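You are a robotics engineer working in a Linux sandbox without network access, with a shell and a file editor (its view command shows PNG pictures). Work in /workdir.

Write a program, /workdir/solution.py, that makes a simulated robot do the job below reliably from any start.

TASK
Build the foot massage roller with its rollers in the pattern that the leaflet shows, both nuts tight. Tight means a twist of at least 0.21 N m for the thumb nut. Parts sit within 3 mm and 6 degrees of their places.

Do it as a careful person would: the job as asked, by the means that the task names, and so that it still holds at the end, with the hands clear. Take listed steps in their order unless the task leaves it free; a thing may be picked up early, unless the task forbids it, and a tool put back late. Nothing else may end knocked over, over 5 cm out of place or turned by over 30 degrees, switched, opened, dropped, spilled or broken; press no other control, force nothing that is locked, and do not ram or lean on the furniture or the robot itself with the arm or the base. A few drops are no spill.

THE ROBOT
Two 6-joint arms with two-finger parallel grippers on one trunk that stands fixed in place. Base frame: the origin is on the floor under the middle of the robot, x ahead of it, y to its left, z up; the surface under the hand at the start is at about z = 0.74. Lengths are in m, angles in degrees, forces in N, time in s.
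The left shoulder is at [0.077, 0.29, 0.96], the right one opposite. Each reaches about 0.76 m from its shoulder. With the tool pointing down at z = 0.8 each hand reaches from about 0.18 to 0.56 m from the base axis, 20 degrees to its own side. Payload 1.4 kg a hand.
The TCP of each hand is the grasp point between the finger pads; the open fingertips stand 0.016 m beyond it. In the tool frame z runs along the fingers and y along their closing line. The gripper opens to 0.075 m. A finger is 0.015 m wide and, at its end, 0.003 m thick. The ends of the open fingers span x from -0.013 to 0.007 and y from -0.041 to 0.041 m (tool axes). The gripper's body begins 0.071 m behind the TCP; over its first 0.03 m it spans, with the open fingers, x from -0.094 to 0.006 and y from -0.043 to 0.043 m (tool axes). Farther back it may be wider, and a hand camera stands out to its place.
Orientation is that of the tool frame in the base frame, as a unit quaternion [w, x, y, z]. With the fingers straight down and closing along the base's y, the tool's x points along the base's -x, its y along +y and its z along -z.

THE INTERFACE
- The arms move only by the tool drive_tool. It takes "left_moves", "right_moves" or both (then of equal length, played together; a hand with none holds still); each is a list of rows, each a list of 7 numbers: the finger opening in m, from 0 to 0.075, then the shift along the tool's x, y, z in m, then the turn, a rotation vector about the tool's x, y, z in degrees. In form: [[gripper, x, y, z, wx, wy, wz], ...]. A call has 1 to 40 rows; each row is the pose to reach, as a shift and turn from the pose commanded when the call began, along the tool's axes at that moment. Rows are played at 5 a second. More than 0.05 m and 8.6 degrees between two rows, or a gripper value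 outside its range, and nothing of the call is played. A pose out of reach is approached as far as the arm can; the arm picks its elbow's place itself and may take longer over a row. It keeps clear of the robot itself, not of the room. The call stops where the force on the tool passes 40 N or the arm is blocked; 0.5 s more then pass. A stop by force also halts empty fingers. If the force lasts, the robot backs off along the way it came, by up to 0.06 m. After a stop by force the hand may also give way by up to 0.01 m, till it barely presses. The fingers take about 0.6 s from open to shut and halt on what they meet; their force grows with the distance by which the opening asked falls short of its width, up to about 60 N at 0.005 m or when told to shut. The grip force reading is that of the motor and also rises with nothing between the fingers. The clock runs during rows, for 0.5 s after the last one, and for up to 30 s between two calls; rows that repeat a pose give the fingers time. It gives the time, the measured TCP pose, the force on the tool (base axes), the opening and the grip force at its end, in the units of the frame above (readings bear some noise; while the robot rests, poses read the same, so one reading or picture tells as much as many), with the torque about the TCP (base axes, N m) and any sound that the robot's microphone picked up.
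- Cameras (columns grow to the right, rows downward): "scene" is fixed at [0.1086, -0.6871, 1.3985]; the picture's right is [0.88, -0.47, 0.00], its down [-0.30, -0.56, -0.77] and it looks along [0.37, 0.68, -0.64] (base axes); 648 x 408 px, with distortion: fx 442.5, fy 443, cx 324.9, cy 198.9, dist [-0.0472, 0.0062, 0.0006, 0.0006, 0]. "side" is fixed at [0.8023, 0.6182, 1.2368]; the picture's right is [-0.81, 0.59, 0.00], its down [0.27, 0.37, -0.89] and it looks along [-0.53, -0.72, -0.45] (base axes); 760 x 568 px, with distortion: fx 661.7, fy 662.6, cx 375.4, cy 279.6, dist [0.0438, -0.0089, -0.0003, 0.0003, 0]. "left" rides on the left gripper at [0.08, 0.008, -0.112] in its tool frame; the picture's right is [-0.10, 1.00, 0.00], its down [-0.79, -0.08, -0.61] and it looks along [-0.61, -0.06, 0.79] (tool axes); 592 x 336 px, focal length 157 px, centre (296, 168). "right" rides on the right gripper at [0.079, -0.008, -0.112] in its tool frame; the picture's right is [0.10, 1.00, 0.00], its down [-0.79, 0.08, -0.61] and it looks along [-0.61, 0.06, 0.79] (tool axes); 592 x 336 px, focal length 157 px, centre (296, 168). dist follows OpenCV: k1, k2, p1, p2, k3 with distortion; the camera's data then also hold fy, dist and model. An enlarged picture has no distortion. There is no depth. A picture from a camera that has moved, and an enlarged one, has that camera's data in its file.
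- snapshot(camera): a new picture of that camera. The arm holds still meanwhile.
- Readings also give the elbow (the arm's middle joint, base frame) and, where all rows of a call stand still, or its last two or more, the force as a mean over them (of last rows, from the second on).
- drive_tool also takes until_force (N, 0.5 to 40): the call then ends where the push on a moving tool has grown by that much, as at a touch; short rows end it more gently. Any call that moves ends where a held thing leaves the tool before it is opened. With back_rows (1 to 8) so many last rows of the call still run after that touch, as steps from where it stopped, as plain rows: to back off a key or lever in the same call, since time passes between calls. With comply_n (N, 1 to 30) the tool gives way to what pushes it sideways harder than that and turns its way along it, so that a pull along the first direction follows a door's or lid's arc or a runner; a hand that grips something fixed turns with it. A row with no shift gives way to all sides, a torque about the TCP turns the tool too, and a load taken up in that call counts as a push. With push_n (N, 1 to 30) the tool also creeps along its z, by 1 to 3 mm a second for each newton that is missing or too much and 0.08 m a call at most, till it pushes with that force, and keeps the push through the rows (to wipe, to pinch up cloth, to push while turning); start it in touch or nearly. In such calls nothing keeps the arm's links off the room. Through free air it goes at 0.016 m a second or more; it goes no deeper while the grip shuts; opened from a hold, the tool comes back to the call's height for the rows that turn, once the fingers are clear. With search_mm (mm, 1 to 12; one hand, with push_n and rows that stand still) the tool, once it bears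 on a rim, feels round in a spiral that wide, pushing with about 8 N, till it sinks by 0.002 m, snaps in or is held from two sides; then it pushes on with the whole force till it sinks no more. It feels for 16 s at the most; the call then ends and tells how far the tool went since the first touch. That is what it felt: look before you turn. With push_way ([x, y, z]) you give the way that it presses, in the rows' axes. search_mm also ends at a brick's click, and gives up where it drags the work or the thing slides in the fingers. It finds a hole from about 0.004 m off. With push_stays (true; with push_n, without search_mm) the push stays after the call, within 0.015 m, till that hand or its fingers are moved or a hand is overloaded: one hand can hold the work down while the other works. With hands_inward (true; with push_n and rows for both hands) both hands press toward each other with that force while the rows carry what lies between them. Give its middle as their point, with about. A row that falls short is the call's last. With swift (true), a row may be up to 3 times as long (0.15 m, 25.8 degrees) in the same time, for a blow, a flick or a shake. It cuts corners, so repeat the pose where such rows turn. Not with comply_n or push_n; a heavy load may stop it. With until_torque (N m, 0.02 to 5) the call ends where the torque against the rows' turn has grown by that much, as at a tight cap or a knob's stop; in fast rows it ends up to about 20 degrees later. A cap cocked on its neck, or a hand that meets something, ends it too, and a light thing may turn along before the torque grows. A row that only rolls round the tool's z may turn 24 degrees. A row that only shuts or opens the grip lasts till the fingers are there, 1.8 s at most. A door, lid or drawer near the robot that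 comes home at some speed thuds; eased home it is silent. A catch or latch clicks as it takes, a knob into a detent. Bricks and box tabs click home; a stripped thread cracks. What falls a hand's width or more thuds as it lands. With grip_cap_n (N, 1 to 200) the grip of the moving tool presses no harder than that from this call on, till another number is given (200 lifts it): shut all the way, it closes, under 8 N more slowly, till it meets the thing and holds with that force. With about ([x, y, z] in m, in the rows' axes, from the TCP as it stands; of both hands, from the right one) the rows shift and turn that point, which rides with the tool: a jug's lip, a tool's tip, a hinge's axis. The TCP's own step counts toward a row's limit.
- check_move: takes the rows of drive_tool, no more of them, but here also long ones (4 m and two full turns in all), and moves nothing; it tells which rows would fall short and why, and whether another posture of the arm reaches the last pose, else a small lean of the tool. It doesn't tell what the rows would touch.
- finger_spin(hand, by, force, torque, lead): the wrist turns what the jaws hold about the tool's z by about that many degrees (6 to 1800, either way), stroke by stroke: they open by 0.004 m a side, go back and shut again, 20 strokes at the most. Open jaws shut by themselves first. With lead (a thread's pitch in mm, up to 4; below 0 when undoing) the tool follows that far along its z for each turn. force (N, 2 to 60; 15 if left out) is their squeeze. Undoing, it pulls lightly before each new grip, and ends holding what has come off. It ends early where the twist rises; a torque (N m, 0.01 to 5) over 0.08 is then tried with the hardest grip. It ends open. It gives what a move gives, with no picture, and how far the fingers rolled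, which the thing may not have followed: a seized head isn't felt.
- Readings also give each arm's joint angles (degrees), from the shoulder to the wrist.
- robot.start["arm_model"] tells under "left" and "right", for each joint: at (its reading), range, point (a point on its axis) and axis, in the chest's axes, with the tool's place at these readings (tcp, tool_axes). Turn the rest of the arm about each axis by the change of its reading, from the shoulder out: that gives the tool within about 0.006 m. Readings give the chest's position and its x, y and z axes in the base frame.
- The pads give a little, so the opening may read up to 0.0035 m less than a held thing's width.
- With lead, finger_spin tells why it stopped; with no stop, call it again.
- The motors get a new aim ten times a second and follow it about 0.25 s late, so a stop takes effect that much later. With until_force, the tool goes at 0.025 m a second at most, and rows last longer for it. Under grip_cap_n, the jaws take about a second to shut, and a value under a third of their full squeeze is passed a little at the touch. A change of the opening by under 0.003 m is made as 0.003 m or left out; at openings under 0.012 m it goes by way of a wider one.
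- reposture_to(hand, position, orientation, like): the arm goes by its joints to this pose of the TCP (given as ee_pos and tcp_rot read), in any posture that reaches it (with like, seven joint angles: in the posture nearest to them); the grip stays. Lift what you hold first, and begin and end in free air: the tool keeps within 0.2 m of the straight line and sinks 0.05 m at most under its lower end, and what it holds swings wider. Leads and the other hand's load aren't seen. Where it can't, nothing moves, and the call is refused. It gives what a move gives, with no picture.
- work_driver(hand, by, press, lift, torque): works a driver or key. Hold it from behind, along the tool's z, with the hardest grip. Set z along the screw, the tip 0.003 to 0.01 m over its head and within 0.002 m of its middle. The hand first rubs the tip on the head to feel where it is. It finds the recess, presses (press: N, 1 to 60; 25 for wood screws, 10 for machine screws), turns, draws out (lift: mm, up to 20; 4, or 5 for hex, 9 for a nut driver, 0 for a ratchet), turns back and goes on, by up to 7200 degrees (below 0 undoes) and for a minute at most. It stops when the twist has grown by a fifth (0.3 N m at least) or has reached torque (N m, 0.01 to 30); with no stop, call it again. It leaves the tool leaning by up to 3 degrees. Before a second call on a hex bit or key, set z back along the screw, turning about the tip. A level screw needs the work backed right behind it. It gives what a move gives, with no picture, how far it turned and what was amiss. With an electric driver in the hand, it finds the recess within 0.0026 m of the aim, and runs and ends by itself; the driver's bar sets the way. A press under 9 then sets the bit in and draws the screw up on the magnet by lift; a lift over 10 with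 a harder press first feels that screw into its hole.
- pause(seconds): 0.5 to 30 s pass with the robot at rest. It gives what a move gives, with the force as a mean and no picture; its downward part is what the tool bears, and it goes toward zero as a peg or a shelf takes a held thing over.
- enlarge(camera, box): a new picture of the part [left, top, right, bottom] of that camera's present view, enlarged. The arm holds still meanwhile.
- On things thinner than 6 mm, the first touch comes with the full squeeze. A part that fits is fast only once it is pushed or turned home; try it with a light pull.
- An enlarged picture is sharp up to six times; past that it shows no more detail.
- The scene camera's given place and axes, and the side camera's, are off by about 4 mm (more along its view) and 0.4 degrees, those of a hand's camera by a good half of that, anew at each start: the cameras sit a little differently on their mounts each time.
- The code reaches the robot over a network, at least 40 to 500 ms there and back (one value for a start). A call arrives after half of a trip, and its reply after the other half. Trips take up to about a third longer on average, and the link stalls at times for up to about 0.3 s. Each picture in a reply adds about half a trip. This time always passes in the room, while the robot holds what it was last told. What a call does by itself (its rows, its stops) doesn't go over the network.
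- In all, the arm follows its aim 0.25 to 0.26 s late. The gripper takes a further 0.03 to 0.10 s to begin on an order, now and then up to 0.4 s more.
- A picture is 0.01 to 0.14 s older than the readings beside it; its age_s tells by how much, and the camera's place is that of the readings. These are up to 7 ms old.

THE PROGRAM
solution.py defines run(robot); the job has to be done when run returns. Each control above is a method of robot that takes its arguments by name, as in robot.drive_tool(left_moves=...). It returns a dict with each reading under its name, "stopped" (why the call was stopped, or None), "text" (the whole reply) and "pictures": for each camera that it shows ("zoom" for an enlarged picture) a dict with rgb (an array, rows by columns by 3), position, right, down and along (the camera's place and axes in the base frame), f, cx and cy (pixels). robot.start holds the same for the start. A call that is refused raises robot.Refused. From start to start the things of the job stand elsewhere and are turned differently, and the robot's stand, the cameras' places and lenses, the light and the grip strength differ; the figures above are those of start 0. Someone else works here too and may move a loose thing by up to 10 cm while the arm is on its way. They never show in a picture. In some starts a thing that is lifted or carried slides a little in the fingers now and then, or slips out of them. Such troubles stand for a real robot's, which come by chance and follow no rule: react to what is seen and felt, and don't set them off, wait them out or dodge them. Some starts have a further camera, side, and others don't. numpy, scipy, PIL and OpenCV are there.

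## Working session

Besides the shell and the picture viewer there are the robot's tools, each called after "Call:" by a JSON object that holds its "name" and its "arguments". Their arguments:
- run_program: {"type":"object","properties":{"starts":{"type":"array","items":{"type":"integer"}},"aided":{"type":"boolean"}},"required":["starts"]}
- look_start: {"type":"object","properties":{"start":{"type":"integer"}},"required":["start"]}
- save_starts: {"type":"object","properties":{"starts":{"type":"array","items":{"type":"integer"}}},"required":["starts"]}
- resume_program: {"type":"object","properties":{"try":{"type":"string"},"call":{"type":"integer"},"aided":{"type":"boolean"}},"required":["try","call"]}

Start 0 reads:
time_s: 0.0
left_ee_pos: [0.3061, 0.1401, 0.9829]
left_tcp_rot: [0.007, 0.002, 1.0, 0.002]
left_wrist_force: [-0.3, -0.1, 0.5]
left_wrist_torque: [0.01, -0.03, 0.01]
left_finger_gap: 0.075
left_grip_force: 0.1
left_joint angles: [29.2, 12.3, 0.0, 90.1, 77.0, 90.6, 29.0]
left_elbow: [0.127, 0.2631, 1.2178]
right_ee_pos: [0.2655, -0.0673, 1.0132]
right_tcp_rot: [0.006, -0.004, 1.0, 0.0]
right_wrist_force: [-1.2, -0.3, 0.0]
right_wrist_torque: [0.02, -0.01, -0.03]
right_finger_gap: 0.075
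right_grip_force: 0.0
right_joint angles: [43.2, 15.5, 0.0, 79.3, 84.8, 90.4, 42.9]
right_elbow: [0.126, -0.2379, 1.2139]
chest position: [-0.0001, 0.0001, 0.96]
chest axes: [[1.0, 0.0, 0.0], [0.0, 1.0, 0.0], [0.0, 0.0, 1.0]]
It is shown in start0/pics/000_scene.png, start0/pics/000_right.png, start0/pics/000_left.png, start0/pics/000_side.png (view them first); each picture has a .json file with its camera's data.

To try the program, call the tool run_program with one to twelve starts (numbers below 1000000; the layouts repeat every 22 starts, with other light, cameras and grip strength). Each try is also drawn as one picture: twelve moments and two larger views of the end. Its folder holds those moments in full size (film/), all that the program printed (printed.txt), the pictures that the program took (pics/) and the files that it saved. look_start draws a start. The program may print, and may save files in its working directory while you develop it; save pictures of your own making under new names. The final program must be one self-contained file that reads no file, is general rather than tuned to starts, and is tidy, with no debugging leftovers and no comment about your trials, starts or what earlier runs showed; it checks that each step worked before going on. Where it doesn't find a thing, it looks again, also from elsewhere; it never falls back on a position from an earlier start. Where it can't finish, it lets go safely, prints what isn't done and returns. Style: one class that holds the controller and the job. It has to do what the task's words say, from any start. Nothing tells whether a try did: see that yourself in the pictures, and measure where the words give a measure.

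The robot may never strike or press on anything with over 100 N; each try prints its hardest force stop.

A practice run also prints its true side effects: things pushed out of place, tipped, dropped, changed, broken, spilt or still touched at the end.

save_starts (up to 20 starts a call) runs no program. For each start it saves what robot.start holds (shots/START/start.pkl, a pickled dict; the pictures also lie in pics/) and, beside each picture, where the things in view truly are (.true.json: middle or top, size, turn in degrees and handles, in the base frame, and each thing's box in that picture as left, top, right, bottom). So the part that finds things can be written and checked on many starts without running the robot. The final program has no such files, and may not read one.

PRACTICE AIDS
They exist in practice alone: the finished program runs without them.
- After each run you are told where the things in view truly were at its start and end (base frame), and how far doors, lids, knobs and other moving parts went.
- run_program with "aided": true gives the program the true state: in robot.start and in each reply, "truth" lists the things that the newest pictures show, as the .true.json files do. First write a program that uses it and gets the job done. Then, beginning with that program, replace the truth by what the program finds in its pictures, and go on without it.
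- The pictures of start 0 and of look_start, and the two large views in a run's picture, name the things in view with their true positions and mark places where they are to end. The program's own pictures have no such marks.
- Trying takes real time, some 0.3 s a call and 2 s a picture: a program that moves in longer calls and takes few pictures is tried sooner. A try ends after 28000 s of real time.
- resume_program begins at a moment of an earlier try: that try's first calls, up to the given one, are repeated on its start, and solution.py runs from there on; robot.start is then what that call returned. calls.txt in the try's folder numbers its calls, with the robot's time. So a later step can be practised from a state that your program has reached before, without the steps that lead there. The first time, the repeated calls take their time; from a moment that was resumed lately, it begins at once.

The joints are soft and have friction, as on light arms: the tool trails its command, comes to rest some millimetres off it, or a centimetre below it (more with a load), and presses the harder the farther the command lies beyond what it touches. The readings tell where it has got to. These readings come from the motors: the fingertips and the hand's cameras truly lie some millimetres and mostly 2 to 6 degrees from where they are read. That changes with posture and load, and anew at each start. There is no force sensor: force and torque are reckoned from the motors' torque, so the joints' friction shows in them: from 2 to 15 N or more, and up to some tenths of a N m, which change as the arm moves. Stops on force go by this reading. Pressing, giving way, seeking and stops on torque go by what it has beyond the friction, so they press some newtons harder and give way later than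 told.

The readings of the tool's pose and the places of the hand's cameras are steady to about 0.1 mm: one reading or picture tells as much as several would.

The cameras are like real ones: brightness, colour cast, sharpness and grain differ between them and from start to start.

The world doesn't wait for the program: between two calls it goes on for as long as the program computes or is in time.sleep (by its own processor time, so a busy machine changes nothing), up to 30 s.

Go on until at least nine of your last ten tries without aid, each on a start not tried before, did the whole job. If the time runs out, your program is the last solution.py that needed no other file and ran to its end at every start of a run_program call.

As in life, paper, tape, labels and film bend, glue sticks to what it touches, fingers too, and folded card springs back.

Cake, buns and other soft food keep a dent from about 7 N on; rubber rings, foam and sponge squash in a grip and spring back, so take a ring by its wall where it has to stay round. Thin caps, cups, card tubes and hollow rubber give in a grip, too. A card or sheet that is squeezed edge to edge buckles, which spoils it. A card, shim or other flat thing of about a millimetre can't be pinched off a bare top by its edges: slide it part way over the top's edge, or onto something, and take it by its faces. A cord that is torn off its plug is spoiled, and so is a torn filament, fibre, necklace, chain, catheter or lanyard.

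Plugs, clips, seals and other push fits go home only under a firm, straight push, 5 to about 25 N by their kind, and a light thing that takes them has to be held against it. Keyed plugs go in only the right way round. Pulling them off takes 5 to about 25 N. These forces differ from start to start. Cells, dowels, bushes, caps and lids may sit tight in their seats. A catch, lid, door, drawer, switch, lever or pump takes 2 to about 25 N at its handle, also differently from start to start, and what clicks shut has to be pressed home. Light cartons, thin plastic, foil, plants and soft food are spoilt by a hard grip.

```bash
cd /workdir; ls -laR . | head -50; cat start0/pics/*.json; nproc; free -g; python3 -V; pip list 2>/dev/null
```

```text
.:
total 16
drwxr-xr-x  4 agent agent 4096 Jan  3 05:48 .
drwxr-xr-x 22 root  root  4096 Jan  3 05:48 ..
drwxr-xr-x  2 agent agent 4096 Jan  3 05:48 pics
drwxr-xr-x  3 agent agent 4096 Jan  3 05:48 start0

./pics:
total 8
drwxr-xr-x 2 agent agent 4096 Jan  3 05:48 .
drwxr-xr-x 4 agent agent 4096 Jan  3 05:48 ..

./start0:
total 12
drwxr-xr-x 3 agent agent 4096 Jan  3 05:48 .
drwxr-xr-x 4 agent agent 4096 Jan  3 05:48 ..
drwxr-xr-x 2 agent agent 4096 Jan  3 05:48 pics

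./start0/pics:
total 1748
drwxr-xr-x 2 agent agent   4096 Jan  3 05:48 .
drwxr-xr-x 3 agent agent   4096 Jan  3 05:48 ..
-rw-r--r-- 1 agent agent    199 Jan  1  1970 000_left.json
-rw-r--r-- 1 agent agent 300016 Jan  1  1970 000_left.png
-rw-r--r-- 1 agent agent    199 Jan  1  1970 000_right.json
-rw-r--r-- 1 agent agent 354421 Jan  1  1970 000_right.png
-rw-r--r-- 1 agent agent    277 Jan  1  1970 000_scene.json
-rw-r--r-- 1 agent agent 446728 Jan  1  1970 000_scene.png
-rw-r--r-- 1 agent agent    277 Jan  1  1970 000_side.json
-rw-r--r-- 1 agent agent 651753 Jan  1  1970 000_side.png
{"position": [0.2252, 0.1472, 1.0933], "right": [0.1014, 0.9948, 0.0063], "down": [0.7777, -0.0831, 0.6232], "along": [0.6204, -0.0582, -0.7821], "f": 157.4, "cx": 296.0, "cy": 168.0, "age_s": 0.119}{"position": [0.186, -0.0761, 1.1255], "right": [-0.1036, 0.9946, -0.0003], "down": [0.7797, 0.0813, 0.6209], "along": [0.6176, 0.0641, -0.7838], "f": 157.4, "cx": 296.0, "cy": 168.0, "age_s": 0.109}{"position": [0.1086, -0.6871, 1.3985], "right": [0.8801, -0.4748, 0.0], "down": [-0.3018, -0.5593, -0.7721], "along": [0.3666, 0.6795, -0.6355], "f": 442.5, "cx": 324.9, "cy": 198.9, "fy": 443.0, "dist": [-0.0472, 0.0062, 0.0006, 0.0006, 0], "model": "radial", "age_s": 0.122}{"position": [0.8023, 0.6182, 1.2368], "right": [-0.8065, 0.5913, 0.0], "down": [0.2686, 0.3664, -0.8909], "along": [-0.5267, -0.7185, -0.4543], "f": 661.7, "cx": 375.4, "cy": 279.6, "fy": 662.6, "dist": [0.0438, -0.0089, -0.0003, 0.0003, 0], "model": "radial", "age_s": 0.116}2
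               total        used        free      shared  buff/cache   available
Mem:               3           0           3           0           0           3
Swap:              0           0           0
Python 3.13.15
```

View /workdir/start0/pics/000_scene.png

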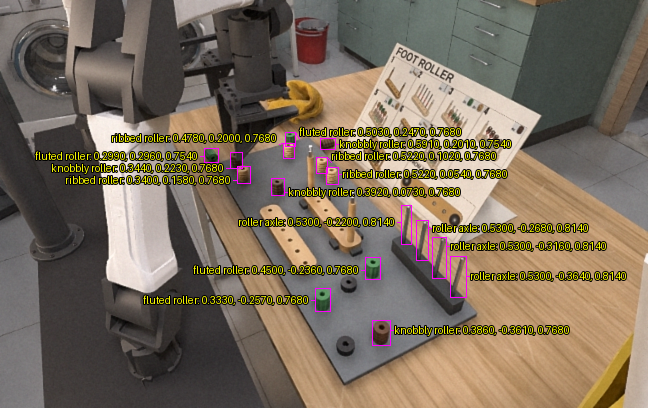

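View /workdir/start0/pics/000_side.png

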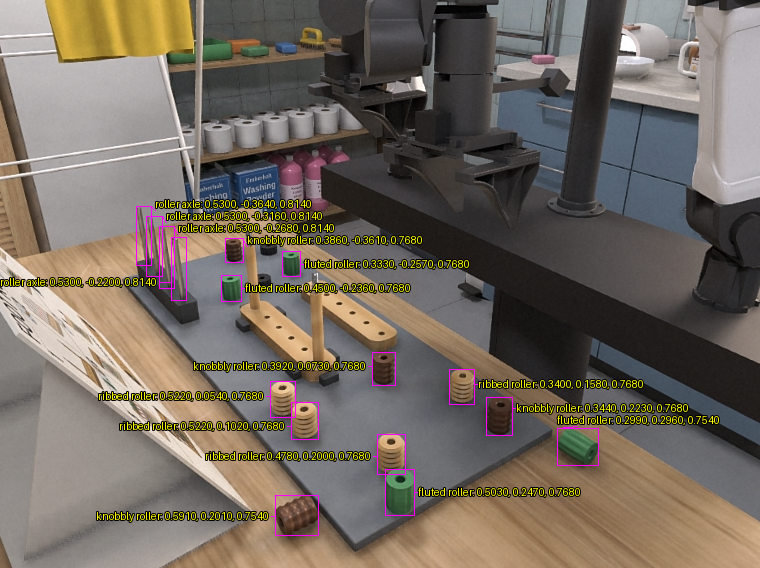

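View /workdir/start0/pics/000_left.png

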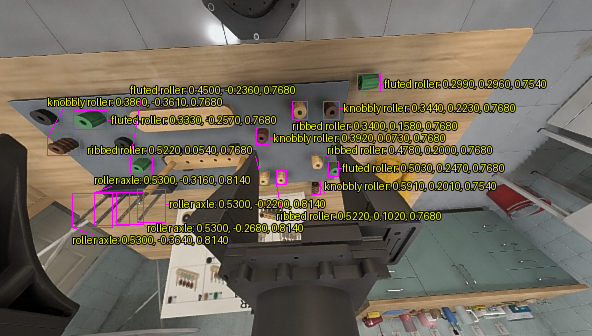

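View /workdir/start0/pics/000_right.png

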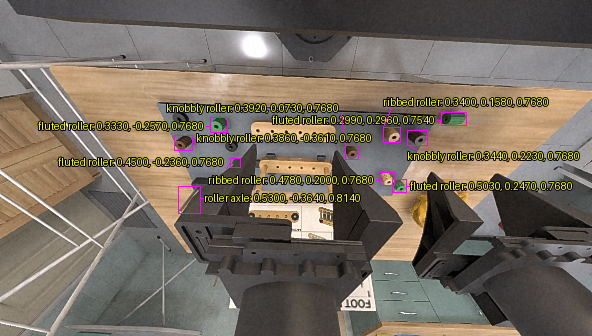

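Call:
{"name": "save_starts", "arguments": {"starts": [0,1,2,3,4,5,6,7,8,9]}}

```text
shots/0: start.pkl, pics/000_scene.true.json, pics/000_right.true.json, pics/000_left.true.json, pics/000_side.true.json
shots/1: start.pkl, pics/000_scene.true.json, pics/000_right.true.json, pics/000_left.true.json, pics/000_side.true.json
shots/2: start.pkl, pics/000_scene.true.json, pics/000_right.true.json, pics/000_left.true.json, pics/000_side.true.json
shots/3: start.pkl, pics/000_scene.true.json, pics/000_right.true.json, pics/000_left.true.json, pics/000_side.true.json
shots/4: start.pkl, pics/000_scene.true.json, pics/000_right.true.json, pics/000_left.true.json, pics/000_side.true.json
shots/5: start.pkl, pics/000_scene.true.json, pics/000_right.true.json, pics/000_left.true.json, pics/000_side.true.json
shots/6: start.pkl, pics/000_scene.true.json, pics/000_right.true.json, pics/000_left.true.json, pics/000_side.true.json
shots/7: start.pkl, pics/000_scene.true.json, pics/000_right.true.json, pics/000_left.true.json, pics/000_side.true.json
shots/8: start.pkl, pics/000_scene.true.json, pics/000_right.true.json, pics/000_left.true.json, pics/000_side.true.json
shots/9: start.pkl, pics/000_scene.true.json, pics/000_right.true.json, pics/000_left.true.json, pics/000_side.true.json
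```

```bash
cd /workdir; ls -R shots/0; cat shots/0/pics/000_scene.true.json; echo; python3 -c "
import pickle
d=pickle.load(open('shots/0/start.pkl','rb'))
for k,v in d.items():
    if k=='pictures':
        for c,p in v.items(): print(c,{a:(b.shape if a=='rgb' else b) for a,b in p.items()})
    else: print(k,v)
import numpy,scipy,cv2,PIL
print(numpy.__version__,scipy.__version__,cv2.__version__,PIL.__version__)
"; python3 -c "import matplotlib"; python3 -c "import torch"; python3 -c "import sklearn"; which gcc g++
```

```text
shots/0:
pics
start.pkl

shots/0/pics:
000_left.json
000_left.png
000_left.true.json
000_right.json
000_right.png
000_right.true.json
000_scene.json
000_scene.png
000_scene.true.json
000_side.json
000_side.png
000_side.true.json
{"time_s": 0.0, "things": [{"name": "roller axle", "centre": [0.53, -0.22, 0.814], "size": [0.008, 0.008, 0.124], "yaw": -90.0, "tilt": 0, "foot_top_z": [0.752, 0.876], "box": [401, 205, 411, 244]}, {"name": "roller axle", "centre": [0.53, -0.268, 0.814], "size": [0.008, 0.008, 0.124], "yaw": -90.0, "tilt": 0, "foot_top_z": [0.752, 0.876], "box": [416, 220, 428, 260]}, {"name": "roller axle", "centre": [0.53, -0.316, 0.814], "size": [0.008, 0.008, 0.124], "yaw": -90.0, "tilt": 0, "foot_top_z": [0.752, 0.876], "box": [432, 237, 446, 278]}, {"name": "roller axle", "centre": [0.53, -0.364, 0.814], "size": [0.008, 0.008, 0.124], "yaw": -90.0, "tilt": 0, "foot_top_z": [0.752, 0.876], "box": [450, 256, 466, 297]}, {"name": "ribbed roller", "centre": [0.478, 0.2, 0.768], "size": [0.028, 0.028, 0.032], "yaw": 120.0, "tilt": 0, "foot_top_z": [0.752, 0.784], "box": [283, 143, 294, 158]}, {"name": "fluted roller", "centre": [0.299, 0.296, 0.754], "size": [0.028, 0.028, 0.032], "yaw": -176.0, "tilt": 90, "foot_top_z": [0.736, 0.771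], "box": [204, 148, 218, 162]}, {"name": "fluted roller", "centre": [0.333, -0.257, 0.768], "size": [0.028, 0.028, 0.032], "yaw": 62.0, "tilt": 0, "foot_top_z": [0.752, 0.784], "box": [315, 288, 330, 311]}, {"name": "ribbed roller", "centre": [0.522, 0.054, 0.768], "size": [0.028, 0.028, 0.032], "yaw": -93.0, "tilt": 0, "foot_top_z": [0.752, 0.784], "box": [326, 167, 338, 184]}, {"name": "knobbly roller", "centre": [0.344, 0.223, 0.768], "size": [0.028, 0.028, 0.032], "yaw": -3.0, "tilt": 0, "foot_top_z": [0.752, 0.784], "box": [230, 152, 242, 168]}, {"name": "knobbly roller", "centre": [0.392, 0.073, 0.768], "size": [0.028, 0.028, 0.032], "yaw": 34.0, "tilt": 0, "foot_top_z": [0.752, 0.784], "box": [271, 178, 284, 195]}, {"name": "knobbly roller", "centre": [0.386, -0.361, 0.768], "size": [0.028, 0.028, 0.032], "yaw": 177.0, "tilt": 0, "foot_top_z": [0.752, 0.784], "box": [372, 320, 390, 345]}, {"name": "knobbly roller", "centre": [0.591, 0.201, 0.754], "size": [0.028, 0.028, 0.032], "yaw": -93.0, "tilt": 90, "foot_top_z": [0.735, 0.773], "box": [320, 138, 335, 149]}, {"name": "ribbed roller", "centre": [0.34, 0.158, 0.768], "size": [0.028, 0.028, 0.032], "yaw": -90.0, "tilt": 0, "foot_top_z": [0.752, 0.784], "box": [237, 166, 250, 183]}, {"name": "fluted roller", "centre": [0.503, 0.247, 0.768], "size": [0.028, 0.028, 0.032], "yaw": -5.0, "tilt": 0, "foot_top_z": [0.752, 0.784], "box": [285, 132, 295, 146]}, {"name": "fluted roller", "centre": [0.45, -0.236, 0.768], "size": [0.028, 0.028, 0.032], "yaw": -90.0, "tilt": 0, "foot_top_z": [0.752, 0.784], "box": [365, 257, 380, 279]}, {"name": "ribbed roller", "centre": [0.522, 0.102, 0.768], "size": [0.028, 0.028, 0.032], "yaw": -12.0, "tilt": 0, "foot_top_z": [0.752, 0.784], "box": [316, 157, 327, 173]}]}
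stopped None
text time_s: 0.0
left_ee_pos: [0.3061, 0.1401, 0.9829]
left_tcp_rot: [0.007, 0.002, 1.0, 0.002]
left_wrist_force: [-0.3, -0.1, 0.5]
left_wrist_torque: [0.01, -0.03, 0.01]
left_finger_gap: 0.075
left_grip_force: 0.1
left_joint angles: [29.2, 12.3, 0.0, 90.1, 77.0, 90.6, 29.0]
left_elbow: [0.127, 0.2631, 1.2178]
right_ee_pos: [0.2655, -0.0673, 1.0132]
right_tcp_rot: [0.006, -0.004, 1.0, 0.0]
right_wrist_force: [-1.2, -0.3, 0.0]
right_wrist_torque: [0.02, -0.01, -0.03]
right_finger_gap: 0.075
right_grip_force: 0.0
right_joint angles: [43.2, 15.5, 0.0, 79.3, 84.8, 90.4, 42.9]
right_elbow: [0.126, -0.2379, 1.2139]
chest position: [-0.0001, 0.0001, 0.96]
chest axes: [[1.0, 0.0, 0.0], [0.0, 1.0, 0.0], [0.0, 0.0, 1.0]]
time_s 0.0
left_ee_pos [0.3061, 0.1401, 0.9829]
left_tcp_rot [0.007, 0.002, 1.0, 0.002]
left_wrist_force [-0.3, -0.1, 0.5]
left_wrist_torque [0.01, -0.03, 0.01]
left_finger_gap 0.075
left_grip_force 0.1
left_joint angles [29.2, 12.3, 0.0, 90.1, 77.0, 90.6, 29.0]
left_elbow [0.127, 0.2631, 1.2178]
right_ee_pos [0.2655, -0.0673, 1.0132]
right_tcp_rot [0.006, -0.004, 1.0, 0.0]
right_wrist_force [-1.2, -0.3, 0.0]
right_wrist_torque [0.02, -0.01, -0.03]
right_finger_gap 0.075
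right_grip_force 0.0
right_joint angles [43.2, 15.5, 0.0, 79.3, 84.8, 90.4, 42.9]
right_elbow [0.126, -0.2379, 1.2139]
chest position [-0.0001, 0.0001, 0.96]
chest axes [[1.0, 0.0, 0.0], [0.0, 1.0, 0.0], [0.0, 0.0, 1.0]]
scene {'position': array([ 0.1086, -0.6871,  1.3985]), 'right': array([ 0.8801, -0.4748,  0.    ]), 'down': array([-0.3018, -0.5593, -0.7721]), 'along': array([ 0.3666,  0.6795, -0.6355]), 'f': 442.5, 'cx': 324.9, 'cy': 198.9, 'fy': 443.0, 'dist': array([-0.0472,  0.0062,  0.0006,  0.0006,  0.    ]), 'model': 'radial', 'age_s': 0.122, 'rgb': (408, 648, 3)}
right {'position': array([ 0.186 , -0.0761,  1.1255]), 'right': array([-1.036e-01,  9.946e-01, -3.000e-04]), 'down': array([0.7797, 0.0813, 0.6209]), 'along': array([ 0.6176,  0.0641, -0.7838]), 'f': 157.4, 'cx': 296.0, 'cy': 168.0, 'age_s': 0.109, 'rgb': (336, 592, 3)}
left {'position': array([0.2252, 0.1472, 1.0933]), 'right': array([0.1014, 0.9948, 0.0063]), 'down': array([ 0.7777, -0.0831,  0.6232]), 'along': array([ 0.6204, -0.0582, -0.7821]), 'f': 157.4, 'cx': 296.0, 'cy': 168.0, 'age_s': 0.119, 'rgb': (336, 592, 3)}
side {'position': array([0.8023, 0.6182, 1.2368]), 'right': array([-0.8065,  0.5913,  0.    ]), 'down': array([ 0.2686,  0.3664, -0.8909]), 'along': array([-0.5267, -0.7185, -0.4543]), 'f': 661.7, 'cx': 375.4, 'cy': 279.6, 'fy': 662.6, 'dist': array([ 0.0438, -0.0089, -0.0003,  0.0003,  0.    ]), 'model': 'radial', 'age_s': 0.116, 'rgb': (568, 760, 3)}
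arm_model {'left': {'at': [29.2, 12.32, 0.0, 90.1, 76.96, 90.63, 29.0], 'range': [[-148.0, 173.0], [-88.0, 118.0], [0.0, 0.0], [2.0, 175.0], [-88.0, 88.0], [2.0, 178.0], [-118.0, 118.0]], 'point': [[0.06, 0.3, -0.0409], [0.0774, 0.2902, 0.0], [0.0774, 0.2902, 0.0], [0.1266, 0.2627, 0.2579], [0.3468, 0.1397, 0.2638], [0.3819, 0.1201, 0.1903], [0.348, 0.1395, 0.1545]], 'axis': [[0.0, 0.0, -1.0], [0.4879, 0.8729, 0.0], [0.0, 0.0, 0.0], [0.4879, 0.8729, 0.0], [0.4879, 0.8729, 0.0], [0.8729, -0.4878, 0.0109], [-0.0148, -0.0042, 0.9999]], 'slides': [False, False, False, False, False, False, False], 'tcp': [0.3059, 0.1402, 0.0229], 'tool_axes': [[-0.9999, 0.0035, -0.0148], [0.0034, 1.0, 0.0043], [0.0148, 0.0042, -0.9999]]}, 'right': {'at': [43.25, 15.45, 0.0, 79.3, 84.76, 90.44, 42.89], 'range': [[-148.0, 173.0], [-88.0, 118.0], [0.0, 0.0], [2.0, 175.0], [-88.0, 88.0], [2.0, 178.0], [-118.0, 118.0]], 'point': [[0.06, -0.3, -0.0409], [0.0746, -0.2863, 0.0], [0.0746, -0.2863, 0.0], [0.1258, -0.2381, 0.2545], [0.3072, -0.0674, 0.2939], [0.3365, -0.0399, 0.2203], [0.3081, -0.067, 0.1847]], 'axis': [[0.0, 0.0, 1.0], [-0.6851, 0.7284, 0.0], [0.0, 0.0, 0.0], [-0.6851, 0.7284, 0.0], [-0.6851, 0.7284, 0.0], [-0.7284, -0.6851, -0.0085], [0.0114, 0.0003, -0.9999]], 'slides': [False, False, False, False, False, False, False], 'tcp': [0.2656, -0.0672, 0.0532], 'tool_axes': [[-0.9999, -0.0063, -0.0114], [-0.0063, 1.0, 0.0002], [0.0114, 0.0003, -0.9999]]}}
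2.3.5 1.16.1 4.12.0 12.3.0Traceback (most recent call last):
  File "<string>", line 1, in <module>
    import matplotlib
ModuleNotFoundError: No module named 'matplotlib'
Traceback (most recent call last):
  File "<string>", line 1, in <module>
    import torch
ModuleNotFoundError: No module named 'torch'
Traceback (most recent call last):
  File "<string>", line 1, in <module>
    import sklearn
ModuleNotFoundError: No module named 'sklearn'
which: no gcc in (/usr/local/sbin:/usr/local/bin:/usr/sbin:/usr/bin:/sbin:/bin)
which: no g++ in (/usr/local/sbin:/usr/local/bin:/usr/sbin:/usr/bin:/sbin:/bin)
```

Call:
{"name": "save_starts", "arguments": {"starts": [10,11,12,13,14,15,16,17,18,19,20,21]}}

```text
shots/10: start.pkl, pics/000_scene.true.json, pics/000_right.true.json, pics/000_left.true.json, pics/000_side.true.json
shots/11: start.pkl, pics/000_scene.true.json, pics/000_right.true.json, pics/000_left.true.json, pics/000_side.true.json
shots/12: start.pkl, pics/000_scene.true.json, pics/000_right.true.json, pics/000_left.true.json, pics/000_side.true.json
shots/13: start.pkl, pics/000_scene.true.json, pics/000_right.true.json, pics/000_left.true.json, pics/000_side.true.json
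shots/14: start.pkl, pics/000_scene.true.json, pics/000_right.true.json, pics/000_left.true.json, pics/000_side.true.json
shots/15: start.pkl, pics/000_scene.true.json, pics/000_right.true.json, pics/000_left.true.json, pics/000_side.true.json
shots/16: start.pkl, pics/000_scene.true.json, pics/000_right.true.json, pics/000_left.true.json, pics/000_side.true.json
shots/17: start.pkl, pics/000_scene.true.json, pics/000_right.true.json, pics/000_left.true.json, pics/000_side.true.json
shots/18: start.pkl, pics/000_scene.true.json, pics/000_right.true.json, pics/000_left.true.json, pics/000_side.true.json
shots/19: start.pkl, pics/000_scene.true.json, pics/000_right.true.json, pics/000_left.true.json, pics/000_side.true.json
shots/20: start.pkl, pics/000_scene.true.json, pics/000_right.true.json, pics/000_left.true.json, pics/000_side.true.json
shots/21: start.pkl, pics/000_scene.true.json, pics/000_right.true.json, pics/000_left.true.json, pics/000_side.true.json
```

```bash
cd /workdir; mkdir -p tmp; cat > mont.py <<'E'
import cv2,sys,numpy as np
def mont(files,out,cols=2,scale=1.0):
    ims=[cv2.imread(f) if isinstance(f,str) else f for f in files]
    ims=[cv2.resize(i,None,fx=scale,fy=scale,interpolation=cv2.INTER_CUBIC if scale>1 else cv2.INTER_AREA) for i in ims]
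    h=max(i.shape[0] for i in ims);w=max(i.shape[1] for i in ims)
    rows=(len(ims)+cols-1)//cols
    M=np.zeros((rows*h,cols*w,3),np.uint8)
    for k,i in enumerate(ims):
        M[k//cols*h:k//cols*h+i.shape[0],k%cols*w:k%cols*w+i.shape[1]]=i
    cv2.imwrite(out,M)
if __name__=='__main__':
    mont(sys.argv[4:],sys.argv[1],int(sys.argv[2]),float(sys.argv[3]))
E
python3 mont.py tmp/m1.png 3 1 shots/{0,1,2,3,4,5,6,7,8}/pics/000_scene.png
```

```text
(no output)
```

View /workdir/tmp/m1.png

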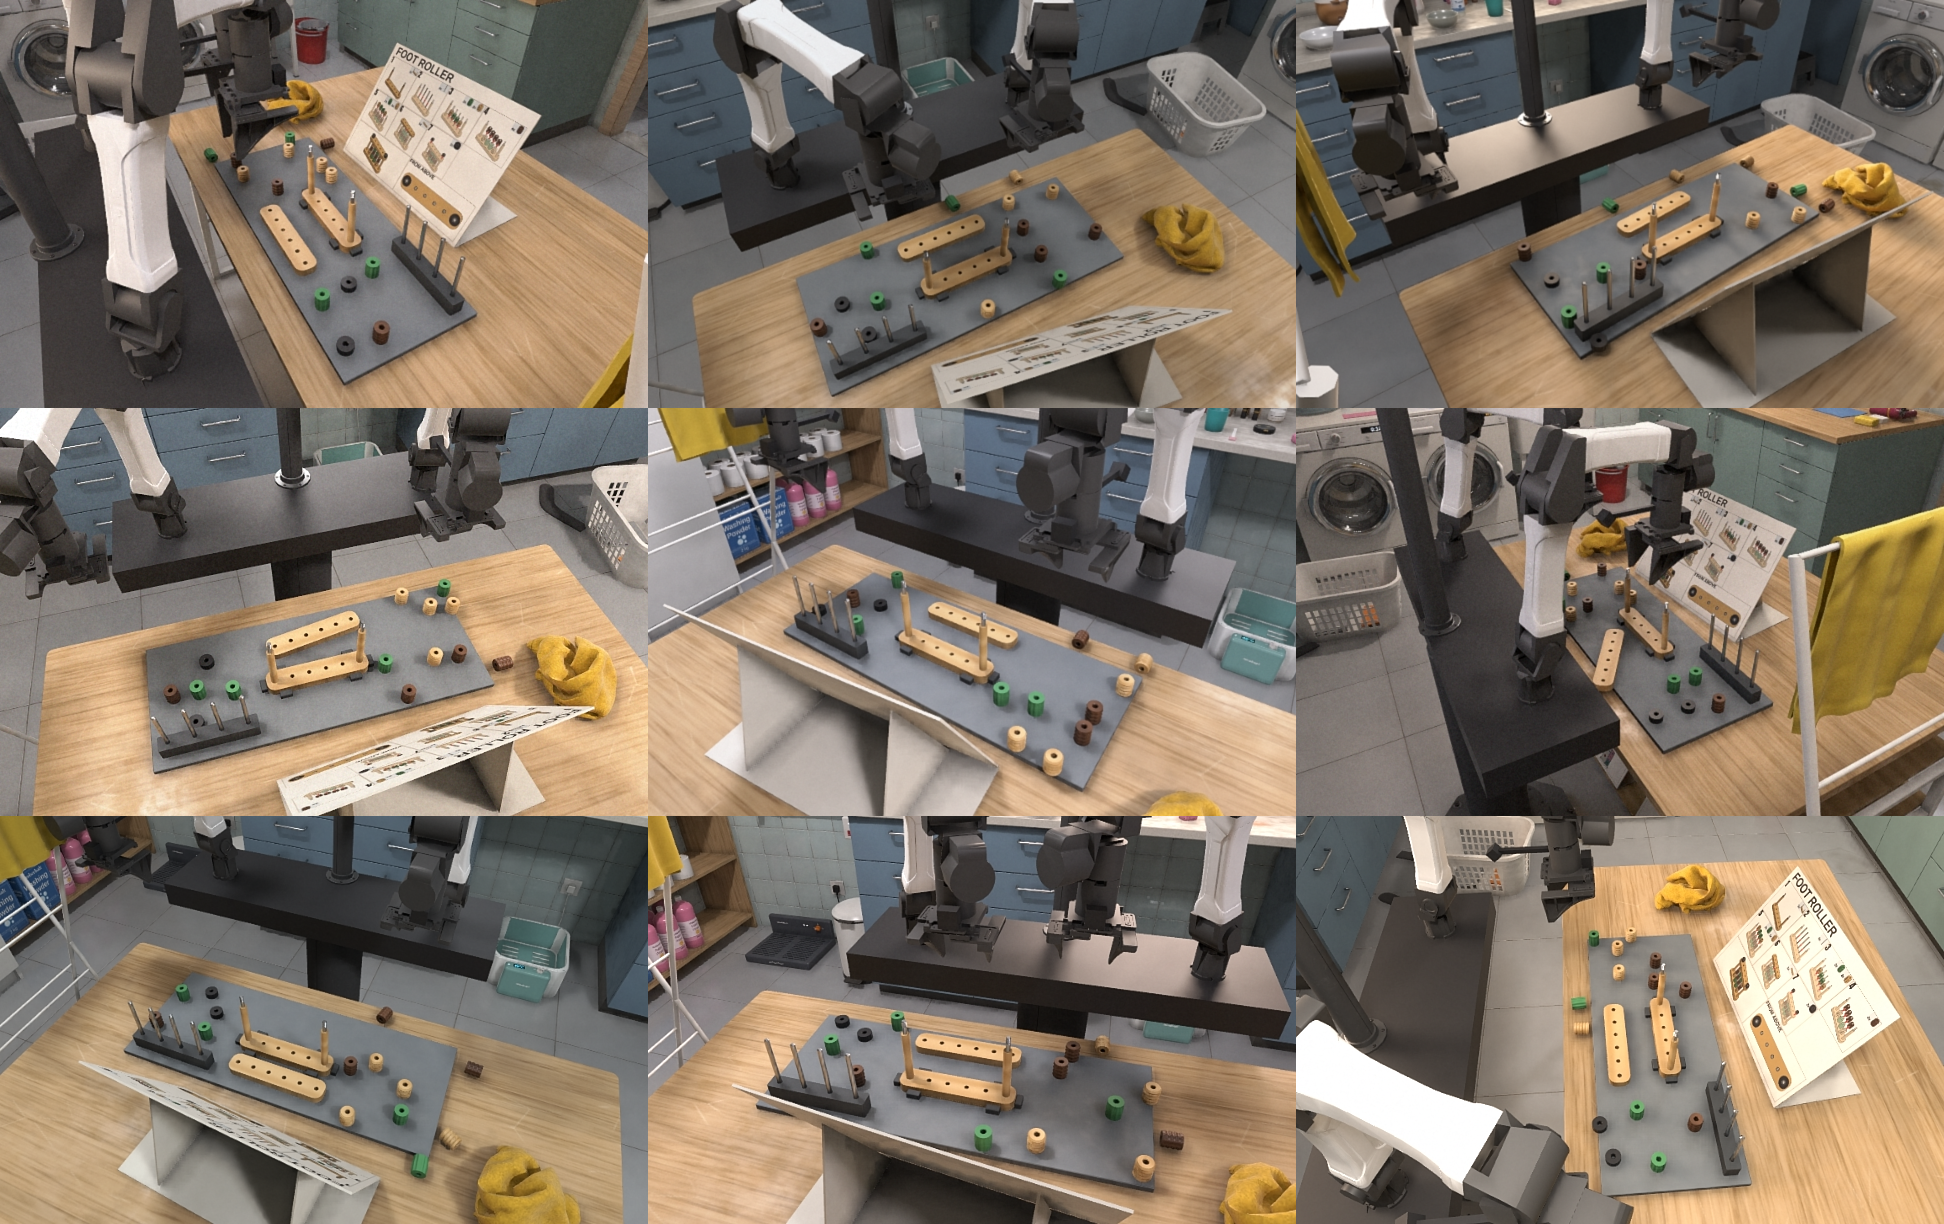

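```bash
cd /workdir; python3 mont.py tmp/m1.png 3 1 shots/{9,10,11,12,13,14,15,16,17,18,19,20}/pics/000_scene.png
cat > tmp/a.py <<'E'
import json,glob,pickle
for s in range(22):
    T={}
    for f in glob.glob(f'shots/{s}/pics/*.true.json'):
        for t in json.load(open(f))['things']:
            T[(t['name'],tuple(t['centre']))]=t
    d=pickle.load(open(f'shots/{s}/start.pkl','rb'))
    print(s,len(T),list(d['pictures'].keys()),d['chest position'],d['chest axes'][0],d['left_ee_pos'],d['right_ee_pos'],d['pictures']['scene']['position'])
    ax=[t for t in T.values() if 'axle' in t['name']]
    print('   ax',[(t['centre']) for t in ax[:1]+ax[-1:]], set(t['name'] for t in T.values() if 'roller' not in t['name']))
    print('   lying',[(t['name'][:3],t['centre'],t['yaw'],t['tilt']) for t in T.values() if t['tilt']>3])
E
python3 tmp/a.py
```

```text
0 16 ['scene', 'right', 'left', 'side'] [-0.0001, 0.0001, 0.96] [1.0, 0.0, 0.0] [0.3061, 0.1401, 0.9829] [0.2655, -0.0673, 1.0132] [ 0.1086 -0.6871  1.3985]
   ax [[0.53, -0.22, 0.814], [0.53, -0.364, 0.814]] set()
   lying [('flu', [0.299, 0.296, 0.754], -176.0, 90), ('kno', [0.591, 0.201, 0.754], -93.0, 90)]
1 16 ['scene', 'right', 'left', 'side'] [-0.0, 0.0001, 0.9601] [1.0, -0.0002, 0.0] [0.2888, 0.1671, 0.9831] [0.3054, -0.1341, 0.9828] [ 0.8586 -0.2501  1.5941]
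   ax [[0.48, -0.17, 0.814], [0.48, -0.314, 0.814]] set()
   lying [('flu', [0.21, 0.036, 0.754], 94.0, 90), ('rib', [0.205, 0.215, 0.754], 89.0, 90)]
2 16 ['scene', 'right', 'left', 'side'] [-0.0001, -0.0001, 0.9601] [1.0, -0.0002, 0.0] [0.2869, 0.2721, 1.024] [0.2973, -0.4019, 0.9804] [ 0.9758 -0.4723  1.4312]
   ax [[0.53, -0.07, 0.814], [0.53, -0.214, 0.814]] set()
   lying [('rib', [0.259, 0.233, 0.754], 98.0, 90), ('flu', [0.48, 0.44, 0.754], 171.0, 90), ('kno', [0.559, 0.444, 0.754], -175.0, 90), ('rib', [0.316, 0.436, 0.754], 7.0, 90), ('flu', [0.26, 0.026, 0.754], 94.0, 90)]
3 16 ['scene', 'right', 'left', 'side'] [0.0001, -0.0001, 0.96] [1.0, -0.0002, 0.0] [0.3392, 0.2057, 0.9825] [0.2664, -0.4542, 0.9796] [ 0.9495 -0.1892  1.5983]
   ax [[0.53, -0.22, 0.814], [0.53, -0.364, 0.814]] set()
   lying [('kno', [0.527, 0.296, 0.754], 1.0, 90)]
4 16 ['scene', 'right', 'left', 'side'] [-0.0, 0.0001, 0.96] [1.0, -0.0002, 0.0] [0.3162, 0.2395, 0.9822] [0.3043, -0.3872, 0.9812] [0.9293 0.4596 1.3598]
   ax [[0.48, -0.12, 0.814], [0.48, -0.264, 0.814]] set()
   lying [('rib', [0.211, 0.349, 0.754], 93.0, 90), ('kno', [0.21, 0.223, 0.754], 93.0, 90)]
5 16 ['scene', 'right', 'left', 'side'] [-0.0, -0.0001, 0.96] [1.0, -0.0002, 0.0] [0.2644, 0.0642, 1.0087] [0.3139, -0.2393, 1.0185] [-0.1471 -1.004   1.5158]
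   ax [[0.48, -0.27, 0.814], [0.48, -0.414, 0.814]] set()
   lying [('flu', [0.343, 0.24, 0.754], 1.0, 90), ('kno', [0.222, 0.183, 0.754], 90.0, 90)]
6 16 ['scene', 'right', 'left', 'side'] [0.0001, -0.0002, 0.9599] [1.0, -0.0002, 0.0] [0.282, 0.2784, 0.9827] [0.3075, -0.3751, 0.9798] [1.0406 0.3785 1.5216]
   ax [[0.58, -0.07, 0.814], [0.58, -0.214, 0.814]] set()
   lying [('kno', [0.391, 0.451, 0.754], 175.0, 90), ('kno', [0.313, 0.237, 0.754], -104.0, 90), ('rib', [0.566, 0.438, 0.754], 152.0, 90), ('flu', [0.637, 0.399, 0.754], -86.0, 90)]
7 16 ['scene', 'right', 'left', 'side'] [0.0001, 0.0001, 0.9599] [1.0, -0.0002, 0.0] [0.2635, 0.0676, 0.9831] [0.3074, -0.1261, 0.9832] [0.9899 0.0728 1.3767]
   ax [[0.48, -0.27, 0.814], [0.48, -0.414, 0.814]] set()
   lying [('rib', [0.21, 0.118, 0.754], -87.0, 90), ('kno', [0.418, 0.237, 0.754], 0.0, 90)]
8 16 ['scene', 'right', 'left', 'side'] [-0.0001, 0.0, 0.96] [1.0, 0.0, 0.0] [0.3265, 0.221, 0.9826] [0.2853, -0.4301, 0.9797] [ 0.4009 -0.586   1.6158]
   ax [[0.63, -0.12, 0.814], [0.63, -0.264, 0.814]] set()
   lying [('rib', [0.372, 0.07, 0.754], -94.0, 90), ('flu', [0.367, 0.142, 0.754], -86.0, 90)]
9 16 ['scene', 'right', 'left', 'side'] [0.0003, 0.0001, 0.96] [1.0, -0.0002, 0.0] [0.2891, 0.1694, 0.9823] [0.2774, -0.4471, 1.029] [0.7918 0.2788 1.6604]
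   ax [[0.58, -0.22, 0.814], [0.58, -0.364, 0.814]] set()
   lying [('rib', [0.314, 0.221, 0.754], -80.0, 90), ('kno', [0.315, 0.163, 0.754], -92.0, 90), ('rib', [0.509, 0.284, 0.754], 168.0, 90), ('rib', [0.571, 0.3, 0.754], 176.0, 90)]
10 16 ['scene', 'right', 'left', 'side'] [-0.0, -0.0002, 0.96] [1.0, -0.0002, 0.0] [0.3051, 0.324, 0.982] [0.3082, -0.3755, 0.9794] [0.858  0.4938 1.5317]
   ax [[0.53, -0.07, 0.814], [0.53, -0.214, 0.814]] set()
   lying [('kno', [0.6, 0.375, 0.754], -93.0, 90), ('kno', [0.426, 0.442, 0.754], -7.0, 90), ('rib', [0.26, 0.233, 0.754], -82.0, 90)]
11 16 ['scene', 'right', 'left', 'side'] [0.0, -0.0001, 0.96] [1.0, -0.0002, 0.0] [0.3405, 0.1997, 0.9833] [0.2694, -0.4585, 0.9804] [ 1.083  -0.2926  1.5567]
   ax [[0.58, -0.17, 0.814], [0.58, -0.314, 0.814]] set()
   lying [('flu', [0.323, 0.235, 0.754], 92.0, 90), ('rib', [0.303, 0.309, 0.754], -141.0, 90)]
12 16 ['scene', 'right', 'left', 'side'] [-0.0002, -0.0, 0.96] [1.0, -0.0002, 0.0] [0.2751, 0.4487, 1.0187] [0.2521, -0.4788, 1.0212] [0.2415 0.5229 1.7007]
   ax [[0.58, -0.27, 0.814], [0.58, -0.414, 0.814]] set()
   lying [('rib', [0.655, 0.19, 0.754], -95.0, 90), ('kno', [0.509, 0.253, 0.754], 172.0, 90), ('rib', [0.31, -0.152, 0.754], -88.0, 90)]
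13 16 ['scene', 'right', 'left', 'side'] [0.0, 0.0, 0.96] [1.0, 0.0, 0.0] [0.2932, 0.1604, 0.9825] [0.2847, -0.432, 1.0067] [ 0.9424 -0.4344  1.4142]
   ax [[0.53, -0.17, 0.814], [0.53, -0.314, 0.814]] set()
   lying [('kno', [0.259, 0.206, 0.754], -93.0, 90)]
14 16 ['scene', 'right', 'left', 'side'] [0.0001, 0.0, 0.9599] [1.0, -0.0002, 0.0] [0.268, 0.0485, 0.984] [0.3358, -0.2877, 0.9827] [0.8744 0.2605 1.4819]
   ax [[0.48, -0.27, 0.814], [0.48, -0.414, 0.814]] set()
   lying [('rib', [0.484, 0.232, 0.754], 1.0, 90), ('rib', [0.201, 0.027, 0.754], 85.0, 90)]
15 16 ['scene', 'right', 'left', 'side'] [-0.0, -0.0, 0.96] [1.0, -0.0002, 0.0] [0.2672, 0.0536, 0.984] [0.2949, -0.1533, 0.9822] [ 0.9257 -0.0095  1.5233]
   ax [[0.48, -0.27, 0.814], [0.48, -0.414, 0.814]] set()
   lying [('flu', [0.22, 0.086, 0.754], 82.0, 90), ('rib', [0.552, 0.111, 0.754], 78.0, 90)]
16 16 ['scene', 'right', 'left', 'side'] [-0.0, -0.0001, 0.96] [1.0, 0.0, 0.0] [0.3204, 0.23, 0.9832] [0.2978, -0.408, 0.9802] [0.9576 0.6718 1.8007]
   ax [[0.58, -0.12, 0.814], [0.58, -0.264, 0.814]] set()
   lying [('kno', [0.307, 0.118, 0.754], 96.0, 90)]
17 16 ['scene', 'right', 'left', 'side'] [0.0, 0.0, 0.96] [1.0, -0.0002, 0.0] [0.2697, 0.0548, 0.9831] [0.3397, -0.2018, 0.9832] [ 0.8361 -0.1917  1.5469]
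   ax [[0.48, -0.27, 0.814], [0.48, -0.414, 0.814]] set()
   lying [('rib', [0.221, -0.072, 0.754], -89.0, 90), ('flu', [0.22, 0.115, 0.754], 96.0, 90), ('rib', [0.219, -0.006, 0.754], 88.0, 90)]
18 16 ['scene', 'right', 'left', 'side'] [-0.0, 0.0001, 0.9599] [1.0, -0.0002, 0.0] [0.3121, 0.2879, 0.981] [0.2978, -0.3962, 0.9783] [ 1.0659 -0.0356  1.5695]
   ax [[0.63, -0.12, 0.814], [0.63, -0.264, 0.814]] set()
   lying [('rib', [0.367, 0.3, 0.754], 90.0, 90), ('rib', [0.354, 0.179, 0.754], -89.0, 90), ('kno', [0.393, 0.392, 0.754], -176.0, 90)]
19 16 ['scene', 'right', 'left', 'side'] [0.0, -0.0, 0.96] [1.0, -0.0002, 0.0] [0.3141, 0.2396, 1.0141] [0.2993, -0.4019, 0.982] [ 0.8812 -0.0495  1.6536]
   ax [[0.53, -0.12, 0.814], [0.53, -0.264, 0.814]] set()
   lying [('rib', [0.262, 0.249, 0.754], -86.0, 90), ('kno', [0.604, 0.28, 0.754], 86.0, 90), ('flu', [0.264, -0.089, 0.754], -83.0, 90)]
20 16 ['scene', 'right', 'left', 'side'] [0.0002, -0.0001, 0.9601] [1.0, -0.0002, 0.0] [0.3136, 0.1152, 0.983] [0.2513, -0.4789, 1.0209] [0.8108 0.0296 1.6405]
   ax [[0.53, -0.27, 0.814], [0.53, -0.414, 0.814]] set()
   lying [('kno', [0.464, 0.243, 0.754], 2.0, 90), ('rib', [0.264, 0.155, 0.754], -84.0, 90)]
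21 16 ['scene', 'right', 'left', 'side'] [-0.0, -0.0001, 0.9599] [1.0, -0.0002, 0.0] [0.2949, 0.2667, 0.9824] [0.2666, -0.0689, 1.0173] [0.9186 0.379  1.8919]
   ax [[0.48, -0.17, 0.814], [0.48, -0.314, 0.814]] set()
   lying [('rib', [0.303, 0.345, 0.754], 179.0, 90), ('kno', [0.394, 0.342, 0.754], 176.0, 90)]
```

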